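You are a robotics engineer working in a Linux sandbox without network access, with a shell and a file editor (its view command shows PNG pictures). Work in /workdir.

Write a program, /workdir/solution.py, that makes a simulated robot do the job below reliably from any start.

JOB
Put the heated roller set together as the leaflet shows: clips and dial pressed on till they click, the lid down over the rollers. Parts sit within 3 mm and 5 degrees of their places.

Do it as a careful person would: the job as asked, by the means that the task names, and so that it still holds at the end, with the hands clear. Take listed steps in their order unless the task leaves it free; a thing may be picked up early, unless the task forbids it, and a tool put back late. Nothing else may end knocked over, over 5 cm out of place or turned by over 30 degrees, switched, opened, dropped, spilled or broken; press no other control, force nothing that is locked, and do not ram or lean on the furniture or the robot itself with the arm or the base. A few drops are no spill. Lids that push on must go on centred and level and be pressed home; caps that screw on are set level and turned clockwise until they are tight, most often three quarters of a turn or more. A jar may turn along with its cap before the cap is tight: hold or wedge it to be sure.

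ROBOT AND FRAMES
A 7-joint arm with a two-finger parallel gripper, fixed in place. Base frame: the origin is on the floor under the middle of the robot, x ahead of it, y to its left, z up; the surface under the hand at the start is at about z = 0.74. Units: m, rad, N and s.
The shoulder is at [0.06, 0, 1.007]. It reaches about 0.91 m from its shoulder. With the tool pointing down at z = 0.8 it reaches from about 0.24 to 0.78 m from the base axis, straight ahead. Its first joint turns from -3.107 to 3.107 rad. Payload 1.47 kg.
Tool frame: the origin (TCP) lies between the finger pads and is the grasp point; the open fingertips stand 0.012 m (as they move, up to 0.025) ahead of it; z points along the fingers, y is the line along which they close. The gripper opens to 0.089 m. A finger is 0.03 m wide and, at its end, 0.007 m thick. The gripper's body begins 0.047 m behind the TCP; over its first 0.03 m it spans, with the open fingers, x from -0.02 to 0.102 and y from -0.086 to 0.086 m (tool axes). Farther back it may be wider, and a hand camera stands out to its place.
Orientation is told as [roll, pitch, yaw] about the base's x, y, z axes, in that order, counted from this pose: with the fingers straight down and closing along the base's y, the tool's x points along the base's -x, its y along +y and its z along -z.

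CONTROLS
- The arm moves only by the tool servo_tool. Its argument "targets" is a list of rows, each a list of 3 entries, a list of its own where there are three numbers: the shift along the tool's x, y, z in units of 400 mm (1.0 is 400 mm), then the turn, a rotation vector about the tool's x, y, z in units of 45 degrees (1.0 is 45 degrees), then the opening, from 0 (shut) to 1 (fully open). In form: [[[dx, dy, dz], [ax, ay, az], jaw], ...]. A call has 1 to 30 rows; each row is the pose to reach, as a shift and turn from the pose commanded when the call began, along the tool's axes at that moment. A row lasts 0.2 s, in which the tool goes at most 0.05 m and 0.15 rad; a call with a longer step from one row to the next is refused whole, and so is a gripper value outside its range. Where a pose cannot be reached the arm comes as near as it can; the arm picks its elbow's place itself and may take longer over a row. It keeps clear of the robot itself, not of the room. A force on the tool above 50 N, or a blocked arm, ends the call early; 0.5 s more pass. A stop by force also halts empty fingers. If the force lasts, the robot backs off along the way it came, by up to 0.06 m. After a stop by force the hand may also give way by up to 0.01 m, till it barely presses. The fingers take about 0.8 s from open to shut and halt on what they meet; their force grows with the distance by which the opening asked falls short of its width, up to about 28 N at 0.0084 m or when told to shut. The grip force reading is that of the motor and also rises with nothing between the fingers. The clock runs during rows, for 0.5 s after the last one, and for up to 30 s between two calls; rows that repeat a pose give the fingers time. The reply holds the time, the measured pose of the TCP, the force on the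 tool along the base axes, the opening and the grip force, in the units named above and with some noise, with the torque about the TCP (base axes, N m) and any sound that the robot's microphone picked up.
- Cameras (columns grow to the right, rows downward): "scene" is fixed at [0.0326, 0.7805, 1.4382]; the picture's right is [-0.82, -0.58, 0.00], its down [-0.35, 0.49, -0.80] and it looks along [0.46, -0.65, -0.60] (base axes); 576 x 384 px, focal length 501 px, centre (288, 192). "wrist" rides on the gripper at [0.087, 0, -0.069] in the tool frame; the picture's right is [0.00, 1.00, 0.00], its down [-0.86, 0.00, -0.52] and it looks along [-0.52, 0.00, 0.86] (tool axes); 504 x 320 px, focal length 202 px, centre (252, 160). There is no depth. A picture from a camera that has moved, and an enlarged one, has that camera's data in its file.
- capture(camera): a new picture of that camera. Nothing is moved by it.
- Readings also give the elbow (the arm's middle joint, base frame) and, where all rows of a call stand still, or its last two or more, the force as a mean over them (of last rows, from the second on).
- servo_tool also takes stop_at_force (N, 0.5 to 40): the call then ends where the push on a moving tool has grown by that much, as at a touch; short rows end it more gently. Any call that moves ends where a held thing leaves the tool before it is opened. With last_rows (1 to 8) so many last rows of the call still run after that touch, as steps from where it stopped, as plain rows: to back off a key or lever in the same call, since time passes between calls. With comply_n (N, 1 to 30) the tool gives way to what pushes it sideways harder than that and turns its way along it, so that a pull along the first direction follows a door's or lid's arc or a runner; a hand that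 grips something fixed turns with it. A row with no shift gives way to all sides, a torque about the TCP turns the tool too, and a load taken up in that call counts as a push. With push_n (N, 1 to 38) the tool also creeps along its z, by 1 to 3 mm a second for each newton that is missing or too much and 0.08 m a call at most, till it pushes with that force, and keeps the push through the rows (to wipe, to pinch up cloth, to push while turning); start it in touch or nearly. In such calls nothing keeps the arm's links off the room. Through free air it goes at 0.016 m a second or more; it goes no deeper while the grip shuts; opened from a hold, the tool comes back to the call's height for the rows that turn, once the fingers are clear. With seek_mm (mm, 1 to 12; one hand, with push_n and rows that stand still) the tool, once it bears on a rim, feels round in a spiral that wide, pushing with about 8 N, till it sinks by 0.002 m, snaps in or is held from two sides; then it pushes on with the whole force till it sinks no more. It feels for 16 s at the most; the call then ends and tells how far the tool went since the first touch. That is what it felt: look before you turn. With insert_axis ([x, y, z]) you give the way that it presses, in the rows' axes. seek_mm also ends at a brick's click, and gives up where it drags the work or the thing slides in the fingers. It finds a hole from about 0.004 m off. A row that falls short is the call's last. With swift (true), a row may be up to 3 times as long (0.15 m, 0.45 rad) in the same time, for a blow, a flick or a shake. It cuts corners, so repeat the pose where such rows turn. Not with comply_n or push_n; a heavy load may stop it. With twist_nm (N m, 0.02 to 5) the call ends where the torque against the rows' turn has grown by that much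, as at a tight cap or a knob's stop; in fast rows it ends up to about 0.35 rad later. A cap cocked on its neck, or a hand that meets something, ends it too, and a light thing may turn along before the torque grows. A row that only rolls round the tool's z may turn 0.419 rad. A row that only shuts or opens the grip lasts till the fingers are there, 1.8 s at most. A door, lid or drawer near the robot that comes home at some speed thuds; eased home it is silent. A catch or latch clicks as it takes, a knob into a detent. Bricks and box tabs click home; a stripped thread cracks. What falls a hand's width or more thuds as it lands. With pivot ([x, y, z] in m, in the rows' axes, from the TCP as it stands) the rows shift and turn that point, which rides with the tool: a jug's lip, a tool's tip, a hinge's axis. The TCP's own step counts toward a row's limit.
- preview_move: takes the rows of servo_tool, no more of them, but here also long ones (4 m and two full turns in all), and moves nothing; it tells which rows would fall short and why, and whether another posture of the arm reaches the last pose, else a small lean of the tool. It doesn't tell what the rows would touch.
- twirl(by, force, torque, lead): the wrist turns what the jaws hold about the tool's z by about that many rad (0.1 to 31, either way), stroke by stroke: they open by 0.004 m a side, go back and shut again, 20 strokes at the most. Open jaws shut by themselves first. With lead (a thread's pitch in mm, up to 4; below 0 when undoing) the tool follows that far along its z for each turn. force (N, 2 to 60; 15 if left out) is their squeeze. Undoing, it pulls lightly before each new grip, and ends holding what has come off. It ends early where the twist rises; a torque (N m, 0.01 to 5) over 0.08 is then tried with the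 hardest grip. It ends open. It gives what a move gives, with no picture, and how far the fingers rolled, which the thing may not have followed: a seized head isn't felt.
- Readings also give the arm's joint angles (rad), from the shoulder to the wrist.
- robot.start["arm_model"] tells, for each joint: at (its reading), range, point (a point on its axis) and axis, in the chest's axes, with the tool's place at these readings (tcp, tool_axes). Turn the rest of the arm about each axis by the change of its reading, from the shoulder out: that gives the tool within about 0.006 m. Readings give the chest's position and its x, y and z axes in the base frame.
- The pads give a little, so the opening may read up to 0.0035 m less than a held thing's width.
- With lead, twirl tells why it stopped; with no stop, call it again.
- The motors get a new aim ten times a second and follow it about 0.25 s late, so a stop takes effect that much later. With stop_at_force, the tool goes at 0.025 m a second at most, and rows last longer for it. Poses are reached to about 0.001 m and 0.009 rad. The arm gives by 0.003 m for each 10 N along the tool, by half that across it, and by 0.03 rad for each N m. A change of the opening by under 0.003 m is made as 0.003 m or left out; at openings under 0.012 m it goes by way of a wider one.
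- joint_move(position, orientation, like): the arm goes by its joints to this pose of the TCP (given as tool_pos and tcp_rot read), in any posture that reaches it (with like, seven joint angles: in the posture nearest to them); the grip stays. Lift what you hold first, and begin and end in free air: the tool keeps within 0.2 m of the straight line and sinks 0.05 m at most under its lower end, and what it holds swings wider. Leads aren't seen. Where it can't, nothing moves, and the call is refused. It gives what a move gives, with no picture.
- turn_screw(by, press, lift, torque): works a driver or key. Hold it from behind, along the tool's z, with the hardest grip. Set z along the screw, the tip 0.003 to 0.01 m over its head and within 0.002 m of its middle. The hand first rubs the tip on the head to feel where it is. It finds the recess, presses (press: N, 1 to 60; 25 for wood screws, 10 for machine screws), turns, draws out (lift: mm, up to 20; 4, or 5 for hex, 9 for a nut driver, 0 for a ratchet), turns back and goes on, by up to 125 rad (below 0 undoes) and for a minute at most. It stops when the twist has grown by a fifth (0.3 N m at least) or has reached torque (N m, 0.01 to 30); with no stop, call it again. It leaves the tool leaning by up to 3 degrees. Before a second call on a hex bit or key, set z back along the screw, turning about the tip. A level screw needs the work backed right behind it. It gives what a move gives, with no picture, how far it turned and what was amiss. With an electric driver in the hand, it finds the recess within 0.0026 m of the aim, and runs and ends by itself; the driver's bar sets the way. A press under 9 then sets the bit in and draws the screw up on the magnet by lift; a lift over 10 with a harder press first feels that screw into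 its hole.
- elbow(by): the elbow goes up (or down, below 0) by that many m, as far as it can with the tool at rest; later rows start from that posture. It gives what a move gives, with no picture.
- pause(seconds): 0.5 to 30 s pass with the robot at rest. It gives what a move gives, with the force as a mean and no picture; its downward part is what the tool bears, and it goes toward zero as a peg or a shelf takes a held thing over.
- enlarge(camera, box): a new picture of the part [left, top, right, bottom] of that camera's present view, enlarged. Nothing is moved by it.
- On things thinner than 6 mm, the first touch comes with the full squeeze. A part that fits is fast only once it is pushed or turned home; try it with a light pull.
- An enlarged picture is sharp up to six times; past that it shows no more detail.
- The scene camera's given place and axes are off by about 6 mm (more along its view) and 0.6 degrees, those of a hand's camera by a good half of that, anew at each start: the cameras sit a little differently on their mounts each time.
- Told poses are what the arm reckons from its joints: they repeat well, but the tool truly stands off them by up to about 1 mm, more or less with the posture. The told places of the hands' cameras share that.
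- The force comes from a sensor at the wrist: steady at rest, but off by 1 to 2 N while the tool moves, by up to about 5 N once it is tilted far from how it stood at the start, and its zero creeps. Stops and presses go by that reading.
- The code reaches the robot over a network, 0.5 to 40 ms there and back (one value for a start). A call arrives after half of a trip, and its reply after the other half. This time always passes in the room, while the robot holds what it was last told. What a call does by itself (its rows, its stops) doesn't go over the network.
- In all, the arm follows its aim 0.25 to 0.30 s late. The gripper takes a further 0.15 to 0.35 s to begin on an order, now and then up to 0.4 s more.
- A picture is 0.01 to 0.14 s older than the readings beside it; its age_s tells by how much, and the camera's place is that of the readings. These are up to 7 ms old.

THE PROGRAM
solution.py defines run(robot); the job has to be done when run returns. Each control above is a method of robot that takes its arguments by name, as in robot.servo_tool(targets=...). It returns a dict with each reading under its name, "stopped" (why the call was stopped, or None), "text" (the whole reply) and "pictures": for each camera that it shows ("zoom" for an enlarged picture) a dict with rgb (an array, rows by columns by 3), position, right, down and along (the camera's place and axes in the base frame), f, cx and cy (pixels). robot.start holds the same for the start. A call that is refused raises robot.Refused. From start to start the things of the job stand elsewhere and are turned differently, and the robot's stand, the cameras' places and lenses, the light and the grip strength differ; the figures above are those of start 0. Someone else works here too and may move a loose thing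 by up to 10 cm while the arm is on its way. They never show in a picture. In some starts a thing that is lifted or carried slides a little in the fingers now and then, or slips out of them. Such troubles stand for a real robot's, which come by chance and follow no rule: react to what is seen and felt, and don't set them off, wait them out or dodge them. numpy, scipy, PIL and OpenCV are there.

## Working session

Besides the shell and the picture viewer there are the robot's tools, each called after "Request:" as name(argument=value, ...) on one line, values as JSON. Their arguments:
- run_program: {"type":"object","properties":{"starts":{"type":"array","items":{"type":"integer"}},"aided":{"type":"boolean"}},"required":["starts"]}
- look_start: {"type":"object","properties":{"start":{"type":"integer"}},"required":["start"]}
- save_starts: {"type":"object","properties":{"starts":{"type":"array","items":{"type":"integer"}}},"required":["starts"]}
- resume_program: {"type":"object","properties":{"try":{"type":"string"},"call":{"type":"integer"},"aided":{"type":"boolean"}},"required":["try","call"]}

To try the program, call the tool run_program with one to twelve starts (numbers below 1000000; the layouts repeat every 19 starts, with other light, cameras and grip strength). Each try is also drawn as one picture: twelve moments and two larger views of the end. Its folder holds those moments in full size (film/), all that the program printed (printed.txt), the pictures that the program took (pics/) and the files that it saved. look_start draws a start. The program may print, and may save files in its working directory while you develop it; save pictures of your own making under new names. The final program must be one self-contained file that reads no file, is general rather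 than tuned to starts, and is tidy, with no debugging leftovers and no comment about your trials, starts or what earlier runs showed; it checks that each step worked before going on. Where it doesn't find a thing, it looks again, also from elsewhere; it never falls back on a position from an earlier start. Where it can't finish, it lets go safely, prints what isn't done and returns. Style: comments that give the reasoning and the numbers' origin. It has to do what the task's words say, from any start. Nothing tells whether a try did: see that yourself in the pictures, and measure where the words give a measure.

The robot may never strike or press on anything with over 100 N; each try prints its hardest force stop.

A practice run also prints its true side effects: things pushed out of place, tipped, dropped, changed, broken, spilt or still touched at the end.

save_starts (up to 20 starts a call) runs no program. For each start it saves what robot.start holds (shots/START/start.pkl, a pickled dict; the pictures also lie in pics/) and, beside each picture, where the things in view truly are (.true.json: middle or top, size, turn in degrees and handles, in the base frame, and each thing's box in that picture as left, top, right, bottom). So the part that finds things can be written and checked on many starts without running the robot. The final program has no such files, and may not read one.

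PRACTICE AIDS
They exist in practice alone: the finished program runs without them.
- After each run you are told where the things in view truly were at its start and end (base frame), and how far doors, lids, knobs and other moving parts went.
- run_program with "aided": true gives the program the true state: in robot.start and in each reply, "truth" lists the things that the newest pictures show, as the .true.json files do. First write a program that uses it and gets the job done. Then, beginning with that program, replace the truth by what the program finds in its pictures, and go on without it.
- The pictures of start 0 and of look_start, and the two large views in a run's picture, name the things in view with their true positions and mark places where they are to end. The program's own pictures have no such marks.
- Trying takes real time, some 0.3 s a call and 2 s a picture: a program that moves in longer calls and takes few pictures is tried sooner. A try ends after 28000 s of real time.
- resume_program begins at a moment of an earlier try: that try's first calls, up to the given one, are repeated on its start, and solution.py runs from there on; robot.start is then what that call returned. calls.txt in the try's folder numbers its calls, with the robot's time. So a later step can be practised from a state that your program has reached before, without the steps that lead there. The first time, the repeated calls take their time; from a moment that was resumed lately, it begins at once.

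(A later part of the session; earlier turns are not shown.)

```bash
cd /workdir && cat src/80_job.py; cat build.sh
```

```text
# ---------------------------------------------------------------- the job

class Job:
    def __init__(self, robot):
        self.arm = Arm(robot)
        self.eye = Eye(self.arm)
        self.scene = Scene(self.arm, self.eye)
        self.planner = Planner(self.scene)
        self.move = None                        # the move under way
        self.moves_left = 100                   # twice what it takes if every clip has to be turned over

    # ---- close looks

    def refit(self, guesses, view, others=(), **leeway):
        """The best fit from some guesses, each tried by its colour's border first and by edges alone."""
        kind = guesses[0].kind
        masks = [colour_masks(view, self.scene.white)[kind.colour]] if kind.colour else None
        if kind is LID:                         # its top has a double edge, which is easily matched one off
            guesses = guesses + [Thing(LID, guesses[0].pose.raised(by)) for by in (-0.005, 0.005)]
        found = []
        for guess in guesses:
            for reaches in ((0.007, 0.005, 0.003, 0.0015, 0.001, 0.0006), (0.002, 0.0015, 0.001, 0.0006)):
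                thing = fit(guess, [view], reaches=reaches, others=others, masks=masks, expected=guesses[0].pose, **leeway)
                if kind is DIAL and (thing := point_dial(thing, [view])).quality:
                    thing = fit(thing, [view], reaches=(0.001, 0.0006, 0.0006), others=others, **leeway)
                found.append(thing)
        best = max(found, key=lambda thing: thing.quality)
        if isinstance(kind, Clip) and best.quality < 0.75:      # with its gap anywhere, 0.7 of a clip's outline fits
            least = 20 if best.stance or rocks(best) else 140   # from above, an arch fits a slight roll as well as none
            rolled = [fit(Thing(kind, best.pose @ Pose(R=yawed(roll))), [view], (0.003,) * 3 + (0.1,) * 3,
                          (0.003, 0.002, 0.0015, 0.001, 0.0006), others) for roll in rad(np.arange(least, 361 - least, 20))]
            better = [t for t in rolled if t.quality > best.quality + 0.12 and t.support > 1.15 * best.support]
            best = max(better or [best], key=lambda thing: thing.support * thing.quality)
        return best

    def look_at(self, part, view=None):
        """Measure a part from close by; it may have been moved since it was last seen."""
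        view = view or self.eye.close(np.vstack([cube(corner, 0.012) for corner in part.corners()]))
        others = [thing for thing in self.scene.loose + self.scene.seated()
                  if np.linalg.norm(thing.middle - part.middle) > 0.001]
        seen = self.refit([part], view, others, **leeway(part, 0.004, 0.15))
        if seen.quality < 0.45:
            raise Trouble(f"the {part.kind.name} is not where it was")
        return seen

    def look_in_hand(self):
        """Measure how the part sits in the fingers. The pads centre it and square it, but let it slide along them,
        turn about their closing line and roll about its own axis."""
        arm = self.arm
        self.check_grip()
        view = self.eye.close(arm.pose(np.vstack([cube(corner, 0.008) for corner in arm.held.corners()])))
        part, closing = Thing(arm.held.kind, arm.pose @ arm.held.pose), arm.pose.R[:, 1]
        along = part.pose.R[:, 2] if abs(part.pose.R[:, 2] @ closing) < 0.7 else part.pose.R[:, 1]
        across = unit(np.cross(closing, along))
        guesses = [Thing(part.kind, part.pose.raised(-sag)) for sag in (0, 0.006)]
        seen = self.refit(guesses, view, spread=(0.001, 0.003, 0.003, 0.1, 0.15, 0.015),
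                          axes=np.c_[closing, np.cross(across, closing), across])
        if seen.quality < 0.4:
            raise Trouble(f"the {part.kind.name} does not sit in the fingers as it should")
        arm.held = Thing(part.kind, arm.pose.inv() @ seen.pose)

    def look_at_warmer(self, seat):
        """Measure the warmer round a seat. The same camera has just measured the part from the same place, so
        the errors of arm and camera drop out between the two."""
        arm, scene = self.arm, self.scene
        half = (0.13, 0.08, 0) if seat.kind is LID else (0.07, 0.07, 0)
        view = self.eye.close(scene.warmer(cube((*seat.pose.p[:2], 0.07), half)))
        seen = fit(Thing(scene.assembly(), scene.warmer), [view], (0.003, 0.003, 0.001, 1e-4, 1e-4, 0.02),
                   (0.004, 0.002, 0.0015, 0.001), [Thing(arm.held.kind, arm.pose @ arm.held.pose)])
        if seen.quality < 0.45:
            raise Trouble("the warmer is not where it was")
        scene.warmer = seen.pose

    # ---- taking and setting down

    def check_grip(self):
        if self.arm.opening < self.move.grasp.width - 0.006:
            self.arm.drop()

    def size_up(self):
        """Go over the move's part and look at it. False if, as it truly lies, the planned grasp does not suit."""
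        arm, move, loose = self.arm, self.move, self.scene.loose
        arm.travel(arm.hover(move.part.pose @ move.grasp.tool), jaw=FULL_OPENING)
        part = self.look_at(move.part)
        self.move = move._replace(part=part)
        loose[:] = [part if thing is move.part else thing for thing in loose]
        turned = np.linalg.norm(turn_of(part.pose.R @ move.part.pose.R.T)) > rad(12)
        return not turned and self.planner.still_fits(part, part.pose @ move.grasp.tool, move.grasp.width)

    def grasp(self):
        """Down round the part, feeling the last of the way, and close the fingers on it."""
        arm, move, part = self.arm, self.move, self.move.part
        tool = part.pose @ move.grasp.tool
        over_it = part.corners()[:, 2].max() + 0.008 - hand_at(tool, move.opening)[:, 2].min()
        arm.lower(tool.raised(over_it + 0.012 * self.scene.on_warmer(part)), jaw=move.opening)
        if not arm.feel(tool, 6) and arm.pose.p[2] > tool.p[2] + 0.004:
            raise Trouble(f"the fingers met something on the way to the {part.kind.name}")
        held = Thing(part.kind, arm.pose.inv() @ part.pose)
        arm.grip(0)
        if abs(arm.opening - move.grasp.width) > 0.005:
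            arm.grip(max(arm.opening + 0.008, move.opening))
            raise Trouble(f"the fingers did not close on the {part.kind.name} alone")
        arm.held = Thing(part.kind, held.pose.shifted((0, -held.middle[1] * (part.kind is not LID), 0)))

    def roller_follows(self, roller):
        """Draw the clip up by 35 mm, which would leave its roller on the post even if it came along; see if it does."""
        arm, lift = self.arm, 0.035
        arm.move(arm.kin.drawn_in(arm.aim.raised(lift)), 0.005)
        view = self.eye.close(cube(roller.middle + lift / 2 * UP, (0.03, 0.03, 0.055)))
        stays, follows = (fit(Thing(roller.kind, roller.pose.raised(by)), [view], (0.002, 0.002, 0.003, 0.03, 0.03, 1e-4),
                              (0.003, 0.002, 0.001), [Thing(arm.held.kind, arm.pose @ arm.held.pose)]) for by in (0, lift))
        return follows.quality > stays.quality

    def take(self):
        """Pick the move's part up. False if it has to be planned anew."""
        arm, scene = self.arm, self.scene
        if not self.size_up():
            return False
        self.grasp()
        part, grasped = self.move.part, arm.aim
        scene.loose.remove(part)
        arm.relief = None if part.kind is LID else scene.relief()
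        for roller in scene.seated():
            if isinstance(roller.kind, Roller) and np.linalg.norm(roller.middle - part.middle) < 0.01 and self.roller_follows(roller):
                arm.feel(grasped, 6)
                self.let_go(self.move.opening, part.pose)
                self.planner.failed.append(grasped)
                return False
        if scene.on_warmer(part):               # gently, out from between the rollers
            arm.move(arm.kin.drawn_in(grasped.raised(0.06)), 0.005)
        arm.rise()
        self.check_grip()
        return True

    def carry(self):
        """Over the goal; there, see how the part sits. If it has turned much, or shifted so that the hand has no
        room, it goes to the table instead."""
        arm, goal = self.arm, self.move.goal
        arm.travel(arm.hover(goal.pose @ arm.held.pose.inv()))
        self.look_in_hand()
        tool = goal.pose @ arm.held.pose.inv()
        turned = np.linalg.norm(turn_of(arm.pose.R.T @ tool.R)) > rad(35)
        if turned or not self.planner.still_fits(Thing(arm.held.kind, goal.pose), tool, self.move.grasp.width):
            self.divert()

    def divert(self):
        """Carry the part to wherever it can be put down as it is held."""
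        arm = self.arm
        move = self.planner.parking(self.move.part, self.move.grasp._replace(tool=arm.held.pose.inv()))
        if move is None:
            raise Trouble(f"there is no place to put the {arm.held.kind.name} down")
        self.move = move
        arm.travel(arm.hover(move.goal.pose @ move.grasp.tool))

    def let_go(self, opening, pose=None):
        """Open and rise. What was held counts as loose, at that pose, till it is known to be seated."""
        if pose:
            self.scene.add(Thing(self.arm.held.kind, pose))
        self.arm.held = None
        self.arm.grip(opening)
        self.arm.rise()

    def set_down(self):
        """Onto the table or a board, by touch."""
        arm, pose = self.arm, self.move.goal.pose
        tool = pose @ arm.held.pose.inv()
        arm.lower(tool.raised(0.016))
        self.check_grip()
        arm.feel(tool.raised(-0.008), 3)
        self.let_go(self.move.release, pose)

    def free_hand(self):
        self.arm.relief = None
        self.arm.rise()
        if self.arm.held:
            self.divert()
            self.set_down()

    # ---- seating

    def slide_on(self, seat, twin):
        """Bring the part down onto its seat, and return the tool's pose there. A part that stops over 4 mm short
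        has caught on a rim."""
        arm = self.arm
        for _ in range(3):
            self.look_at_warmer(seat)
            tool = self.scene.warmer @ seat.pose @ twin @ arm.held.pose.inv()
            arm.lower(tool.raised(seat.mouth - seat.pose.p[2] + 0.006))
            self.check_grip()
            arm.feel(tool.raised(-0.004), 8)
            if arm.pose.p[2] > tool.p[2] + 0.004:
                tool = Pose((*arm.seek(), tool.p[2]), tool.R)
            self.check_grip()
            if arm.pose.p[2] < tool.p[2] + 0.004:
                return tool
            arm.rise()
            self.look_in_hand()
        raise Trouble(f"the {seat.kind.name} does not go on")

    def plan_in_place(self, part, seat):
        """A move that takes a part where it sits and leaves it square on its seat."""
        for _ in self.planner.tiers():
            self.move = self.planner.move(part, [Goal(self.scene.warmer @ seat.pose, seat, 0)])
            if self.move:
                return
        raise Trouble(f"there is no room to work on the {seat.kind.name}")

    def press_with_fingertips(self, seat):
        """A part slides in the fingers at 15 to 20 N, which may be too little for the click: push on its top.
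        On a clip's thin wall the tips only stay if they squeeze the roller, and slide down it."""
        arm, kind = self.arm, seat.kind
        part = Thing(kind, self.scene.warmer @ seat.pose)
        self.plan_in_place(part, seat)
        R = (part.pose @ self.move.grasp.tool).R
        width = 0 if kind is DIAL else 2 * kind.radius - 0.0058
        corner = -np.sign(R[2, 0]) * (PAD_HALF - 0.003) * (abs(R[2, 0]) > 0.1)      # leaning pads touch with that
        home = Pose(part.pose((0, 0, kind.height)) - R @ (corner, 0, fingertip(width)), R)
        arm.travel(arm.hover(home), jaw=width and width + 0.008)
        arm.lower(home.raised(0.022))
        arm.feel(home.raised(0.004), 6)
        if width:
            arm.grip(width - 0.003)
        arm.push(home.raised(-0.002), 28)
        self.let_go(width and width + 0.008)

    def seat(self):
        """A clip clicks at 13 to 16 N and the dial at 18 to 20 N. What does not is taken off again, and a clip
        is then tried with its other end down."""
        arm, scene, seat, kind = self.arm, self.scene, self.move.goal.seat, self.move.part.kind
        twin = (scene.warmer @ seat.pose).inv() @ self.move.goal.pose
        arm.clicked = False
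        tool = self.slide_on(seat, twin)
        force = arm.push(tool, 22) if seat.clicks else 0
        pose = scene.warmer @ seat.pose
        self.let_go(self.move.release, pose @ twin)
        if seat.clicks and not arm.clicked and (kind is DIAL or force < 20):
            self.press_with_fingertips(seat)
        part = scene.loose.pop()
        if not seat.clicks:
            seen = self.look_at(part)
            if np.linalg.norm(seen.middle - part.middle) > 0.0025:
                return scene.add(seen)
        elif not arm.clicked:
            return scene.add(part if kind is DIAL else Thing(seat.kind.tried, pose @ kind.over))
        scene.filled.append(seat)

    def square(self, seat):
        """Turn the dial or a clip if it is off by over 2 of the 5 degrees allowed; a clip's roller turns with it on
        the post. True if it was square as it stood."""
        arm, scene = self.arm, self.scene
        part = Thing(seat.kind, scene.warmer @ seat.pose)
        part = self.look_at(part, scene.look_down_on(seat)) if seat.kind is DIAL else scene.inspect_post(seat)
        if part is None:
            raise Trouble(f"a {seat.kind.name} is not on its roller")
        angle = wrap(part.pose.yaw - scene.warmer.yaw)
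        if abs(angle) < rad(2):
            return True
        self.plan_in_place(part, seat)
        self.size_up()
        self.grasp()
        axis, arm.held = Pose((arm.pose @ arm.held.pose).p), None
        arm.move(axis @ Pose(R=yawed(-angle)) @ axis.inv() @ arm.aim, rest=1)
        self.let_go(self.move.release)
        return False

    def square_all(self):
        """Till one whole round finds nothing to turn: turning one part might brush the next."""
        for _ in range(4):
            self.scene.locate_warmer()
            if all([self.square(seat) for seat in self.scene.filled[:] if seat.clicks]):
                return
        raise Trouble("the dial and the clips do not stay square")

    # ---- the whole

    def work(self):
        """Go on from the present state; any Trouble leads back here, to a fresh look at the table."""
        scene = self.scene
        self.free_hand()
        scene.survey()
        for step in STEPS:
            if step[0].kind is LID:
                self.square_all()
            while seats := [seat for seat in step if seat not in scene.filled]:
                parts = [part for part in scene.loose if any(seat.takes(part.kind) for seat in seats)]
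                self.moves_left -= 1
                self.move = self.planner.next_move([part for part in parts if scene.on_warmer(part)] or parts, seats)
                if self.move is None or self.moves_left < 0:
                    raise Trouble(f"no {seats[0].kind.name} can be brought to its place")
                if self.take():
                    self.carry()
                    self.seat() if self.move.goal.seat else self.set_down()

    def leave(self):
        """Empty the hand and take it well away from the things."""
        self.free_hand()
        self.arm.travel(Pose((0.40, 0, self.arm.table + 0.33), tool_axes(0, 0)))


def run(robot):
    job, setbacks = Job(robot), 0
    while setbacks < 12:                        # in a row, with no part seated between them
        seated = len(job.scene.filled)
        try:
            job.work()
            break
        except (Trouble, robot.Refused) as trouble:
            print(f"Looking again: {trouble}.")
            job.planner.failed.append(job.arm.target)
            setbacks = 1 if len(job.scene.filled) > seated else setbacks + 1
    try:
        job.leave()
    except (Trouble, robot.Refused) as trouble:
        print(f"The hand is not clear: {trouble}.")
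    left = collections.Counter(seat.kind.name for step in STEPS for seat in step if seat not in job.scene.filled)
    print("Not done; not in place: " + ", ".join(f"{n} x {name}" for name, n in left.items()) if left else "Done.")
#!/bin/bash
# build.sh [final]  -> solution.py
cd /workdir
if [ "$1" = final ]; then cat src/*.py > solution.py; else cat src/*.py debug.py > solution.py; fi
python3 -m py_compile solution.py && wc -l solution.py
```

```bash
cd /workdir && cat t_st2.py && cat debug.py | head -120 && cat summ.py
```

```text
from t_st import *
RUN=sys.argv[2] if len(sys.argv)>2 else '021'
for dd in sorted(glob.glob(f'runs/{RUN}_start*'))[int(sys.argv[1])::2]:
    F=[x for x in sorted(glob.glob(dd+'/s*.pkl')) if x[-8:-4].isdigit()]
    for f in F[:1]+F[1:][-1:]:
        d,job,views=restock(f); t=time.process_time(); job.scene.take_stock(views)
        print(f[-12:],'%.0fs'%(time.process_time()-t),dict(job.scene.missing()),dict(job.scene.surplus()),[f'{p.kind.name[0]}{p.kind.name[6]} q{p.quality:.2f} r{roll(p.pose):.0f} e{err(p,d["truth"])[0]:.1f}' for p in job.scene.loose if p.kind.colour and ((rocks(p) and isinstance(p.kind,Clip) and abs(roll(p.pose))<170) or err(p,d["truth"])[0]>3)],flush=True)


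# ======================================================== DEBUG HARNESS (never in the final file)
import time as _time, traceback as _tb, pickle as _pk
np.set_printoptions(precision=4, suppress=True, linewidth=200)
_LOG = open('log.txt', 'w'); _N = [0]; _TRUTH = []; _CALLS = [0]; _LAST = [None]
def _log(*a):
    _LOG.write(f'[{_CALLS[0]}] ' + ' '.join(str(x) for x in a) + '\n'); _LOG.flush()
_print = print
def print(*a):
    _log('PRINT', *a)
    if 'off by' not in str(a[0]): _print(*a)
_SEEN = []
def _draw(view, things, tag):
    im = np.clip(view.rgb, 0, 255).astype(np.uint8).copy()
    im[~view.open] = im[~view.open] // 2 + np.array([0, 0, 40], np.uint8)
    for t in things:
        for u in visible_outline(t, view)[1]: cv2.circle(im, tuple(np.round(u).astype(int).tolist()), 0, (0, 255, 0), -1)
    cv2.putText(im, f'{_CALLS[0]} {tag}', (3, 14), 0, 0.5, (255, 255, 0), 1)
    cv2.imwrite(f'v{_CALLS[0]:04d}.jpg', im[..., ::-1], [1, 92])
def _dump(v): return dict(rgb=np.clip(v.rgb + 0.5, 0, 255).astype(np.uint8), p=v.told.p, R=v.told.R, f=v.f, c=v.centre, o=v.opening)
def _ang(T): return 'L%.0f tw%.0f' % (np.degrees(np.arccos(min(1, -T.R[2, 2]))), np.degrees(wrap(T.yaw - np.arctan2(T.p[1], T.p[0] - .06))))
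def _diff(a, b): return f'{np.round((a.middle - b.middle) * 1000, 1)}mm {np.round(np.degrees(turn_of(a.pose.R @ b.pose.R.T)), 1)}deg'
_refit = Job.refit
def _refit2(self, guesses, view, others=(), **k):
    r = _refit(self, guesses, view, others, **k); where = 'hand' if self.arm.held else 'look'
    _log(f'  {where} {r.kind.name} q{r.quality:.2f}', _diff(r, guesses[0]), r.middle); _draw(view, [r], f'{where} q{r.quality:.2f}')
    _pk.dump(dict(view=_dump(view), mount=(self.eye.mount.p, self.eye.mount.R), white=self.scene.white, kind=r.kind.name, guess=(guesses[0].pose.p, guesses[0].pose.R), where=where,
                  others=[(o.kind.name, o.pose.p, o.pose.R) for o in others], truth=list(_TRUTH)), open(f'r{_CALLS[0]:04d}.pkl', 'wb'))
    return r
Job.refit = _refit2
_fit = fit
def fit(thing, views, *a, **k):
    r = _fit(thing, views, *a, **k)
    if isinstance(thing.kind, Warmer):
        _log(f'  warmer q{r.quality:.2f}', _diff(r, thing), r.pose.p, '%.1f' % np.degrees(r.pose.yaw))
        if len(views) == 1: _draw(views[0], [r], f'warmer q{r.quality:.2f}')
    return r
def _recent(n=40):
    out = []
    for c, T in _SEEN[::-1]:
        if c > _CALLS[0] - n: out += [t for t in T if not any(o['name'] == t['name'] and np.linalg.norm(np.subtract(o['centre'], t['centre'])) < 0.003 for o in out)]
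    return out
def _verdict(T):
    W = [t for t in T if t['name'] == 'roller warmer'][0]; R = yawed(rad(W['yaw'])); W0 = Pose(np.array([*W['centre'][:2], 0.74]) + R @ (0, 0.0225, 0), R); bad = []
    for seat in sum(STEPS, []):
        name = {'dial': 'heat dial', 'lid': 'warmer lid'}.get(seat.kind.name, seat.kind.name.replace('clip', 'roller clip'))
        off = {'large clip': 0.0039, 'small clip': 0.003}.get(seat.kind.name, 0)
        want = (W0 @ seat.pose)((0, off, seat.kind.height / 2)); c = [t for t in T if t['name'] == name]
        t = min(c, key=lambda t: np.linalg.norm(t['centre'] - want), default=None)
        if t is None: bad.append(name + '?'); continue
        d = np.linalg.norm(t['centre'] - want); a = 0 if name.endswith('roller') else np.degrees(wrap(rad(t['yaw'] - W['yaw']) * (1 + (seat.kind is LID))) / (1 + (seat.kind is LID)))
        if d > 0.0022 or abs(a) > 3.1 or t['tilt'] > 2: bad.append(f'{name} {np.round((t["centre"] - want) * 1000)} {a:.0f}deg tilt{t["tilt"]}')
    return bad
_leave = Job.leave
def _leave2(self):
    _leave(self)
    if _SEEN:
        try:
            R = tool_axes(0, rad(25)); self.arm.travel(self.arm.kin.drawn_in(Pose(self.scene.warmer.p + (-0.03, 0, 0.4) - R @ CAMERA.p, R)), jaw=FULL_OPENING)
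            self.arm.robot.capture(camera='wrist'); self.arm.robot.capture(camera='scene'); _log('VERDICT', _verdict(_recent(2)) or 'OK')
        except Exception as e: _log('VERDICT failed', repr(e))
Job.leave = _leave2
_stock = Scene.take_stock
def _stock2(self, views):
    _stock(self, views); _log('STOCK missing', dict(self.missing()), 'loose', len(self.loose), 'table %.4f' % self.arm.table, 'mount', self.eye.mount.p, 'minq %.2f' % min([t.quality for t in self.loose], default=1))
    _pk.dump(dict(survey=[_dump(v) for v in views], mount=(self.eye.mount.p, self.eye.mount.R), warmer=(self.warmer.p, self.warmer.R), table=self.arm.table, truth=_recent(),
                  filled=[[s in self.filled for s in st] for st in STEPS], loose=[(o.kind.name, o.pose.p, o.pose.R) for o in self.loose]), open(f's{_CALLS[0]:04d}.pkl', 'wb'))
Scene.take_stock = _stock2
_next = Planner.next_move
def _T(t): return (t.kind.name + '!' * (isinstance(t.kind, Clip) and len(t.kind.twins) == 1), t.pose.p, t.pose.R)
def _next2(self, parts, seats):
    sc = self.scene
    _pk.dump(dict(mount=(sc.eye.mount.p, sc.eye.mount.R), table=sc.arm.table, white=sc.white, far=sc.far, warmer=(sc.warmer.p, sc.warmer.R), ground=sc.ground.__dict__,
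                  filled=[[s in sc.filled for s in st] for st in STEPS], loose=[_T(t) for t in sc.loose], start=sc.arm.robot.start, aim=(sc.arm.aim.p, sc.arm.aim.R), jaw=sc.arm.jaw), open(f'm{_CALLS[0]:04d}.pkl', 'wb'))
    t = _time.process_time(); m = _next(self, parts, seats)
    if m: _log(f'MOVE {_T(m.part)[0]} {m.part.middle} st{m.part.stance} cost {m.cost:.1f} m{self.margin} {_ang(m.part.pose @ m.grasp.tool)} w{m.grasp.width:.3f} -> {"seat" if m.goal.seat else "table"} {m.goal.pose.p} up{m.goal.pose.R[2, 2]:.0f} {_ang(m.goal.pose @ m.grasp.tool)} {_time.process_time() - t:.0f}s')
    return m
Planner.next_move = _next2
_feel = Arm.feel
def _feel2(self, goal, force, **o):
    r = _feel(self, goal, force, **o)
    _log(f'  feel {force} free={r} off {np.round((self.pose.p - goal.p) * 1000, 1)} F {np.round(self.force, 1)} o{self.opening:.4f} click={self.clicked}'); return r
Arm.feel = _feel2
_KINDS = {k.name: k for k in (DIAL, LID, LARGE_ROLLER, SMALL_ROLLER, LARGE_CLIP, SMALL_CLIP)}
_KINDS.update({k.name + '!': k.tried for k in (LARGE_CLIP, SMALL_CLIP)})
def _restore(sc, d):
    sc.eye.mount = Pose(*d['mount']); sc.arm.table = d['table']; sc.white = d['white']; sc.far = d['far']; sc.warmer = Pose(*d['warmer']); sc.calibrated = True
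    sc.ground = Ground.__new__(Ground); sc.ground.__dict__.update(dict(front=0.23,heap_tops=0*d['ground']['tops'],heap_gaps=1+0*d['ground']['tops'])); sc.ground.__dict__.update(d['ground'])
    sc.filled = [s for st, fl in zip(STEPS, d['filled']) for s, f in zip(st, fl) if f]; sc.loose = [Thing(_KINDS[n], Pose(p, R)) for n, p, R in d['loose']]
_push = Arm.push
def _push2(self, touch, force):
    _follow = self.follow; out = []
    def f(*a, **k):
        r = _follow(*a, **k); out.append(f'{"" if r else "STOP "}{(self.pose.p - touch.p)[2] * 1000:.1f}/{(self.force - self.tare)[2]:.0f}'); return r
    self.follow = f
    try: r = _push(self, touch, force)
    finally: del self.follow
    _log(f'  push {force}', ' '.join(out), f'g{_LAST[0]["grip_force"]} click={self.clicked}'); return r
Arm.push = _push2
_seek = Arm.seek
def _seek2(self):
    p = self.pose.p; _follow = self.follow; out = []
    def f(*a, **k):
        r = _follow(*a, **k); out.append(f'{np.round((self.pose.p - p) * 1000, 1)} F{np.round(self.force, 0)}' + (' TEXT ' + _LAST[0]['text'].replace('\n', ' ')[:0] + str(_LAST[0]['stopped'])[18:70] if k else '')); return r
    self.follow = f
    try: r = _seek(self)
    finally: del self.follow
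    _log('  SEEK', ' | '.join(out), np.round((r - p[:2]) * 1000, 1)); return r
Arm.seek = _seek2
_rf = Job.roller_follows
def _rf2(self, roller):
    global fit
    old = fit; Q = []
    def fit(t, v, *a, **k): r = old(t, v, *a, **k); Q.append(r); V[:] = v; return r
    V = []
    try: r = _rf(self, roller)
    finally: fit = old
    _log('  FOLLOWS' if r else '  stays', [round(q.quality, 2) for q in Q], [round(q.pose.p[2], 4) for q in Q]); _draw(V[0], Q[:1], 'follow'); return r
Job.roller_follows = _rf2
import sys,glob,re
for d in sorted(glob.glob(f'runs/{sys.argv[1]}_start*'),key=lambda d:int(d.split('start')[1])):
    L=open(d+'/log.txt').read().split('\n')
    print('==',d,'moves',sum(' MOVE ' in l for l in L),'presses',sum('push 28' in l for l in L),'seeks',sum('SEEK ' in l for l in L),'refused',sum('REFUSED' in l for l in L),L[-2][:40])
    for i,l in enumerate(L):
        if re.search(r'Looking|NOFIT|FOLLOWS|VERDICT|HEARD|Traceback|Error|Not done|not clear',l) or ('STOPPED' in l and 'push' not in L[i-1]+L[i+1]+L[i-2]) or ("STOCK" in l and '{}' not in l): print('  ',l[:150])
```

```bash
cd /workdir && rm -f resume.txt && ./build.sh && (timeout 550 python3 t_st2.py 0 022 2>&1 | tail -20)
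```

```text
2227 solution.py
55/s0061.pkl 34s {} {} []
55/s1115.pkl 9s {} {} []
57/s0061.pkl 30s {} {} []
59/s0061.pkl 29s {} {} []
61/s0060.pkl 28s {} {} []
61/s1867.pkl 37s {'small clip': 1} {} []
63/s0059.pkl 34s {} {} []
63/s0472.pkl 18s {} {} []
65/s0059.pkl 31s {} {} []
```

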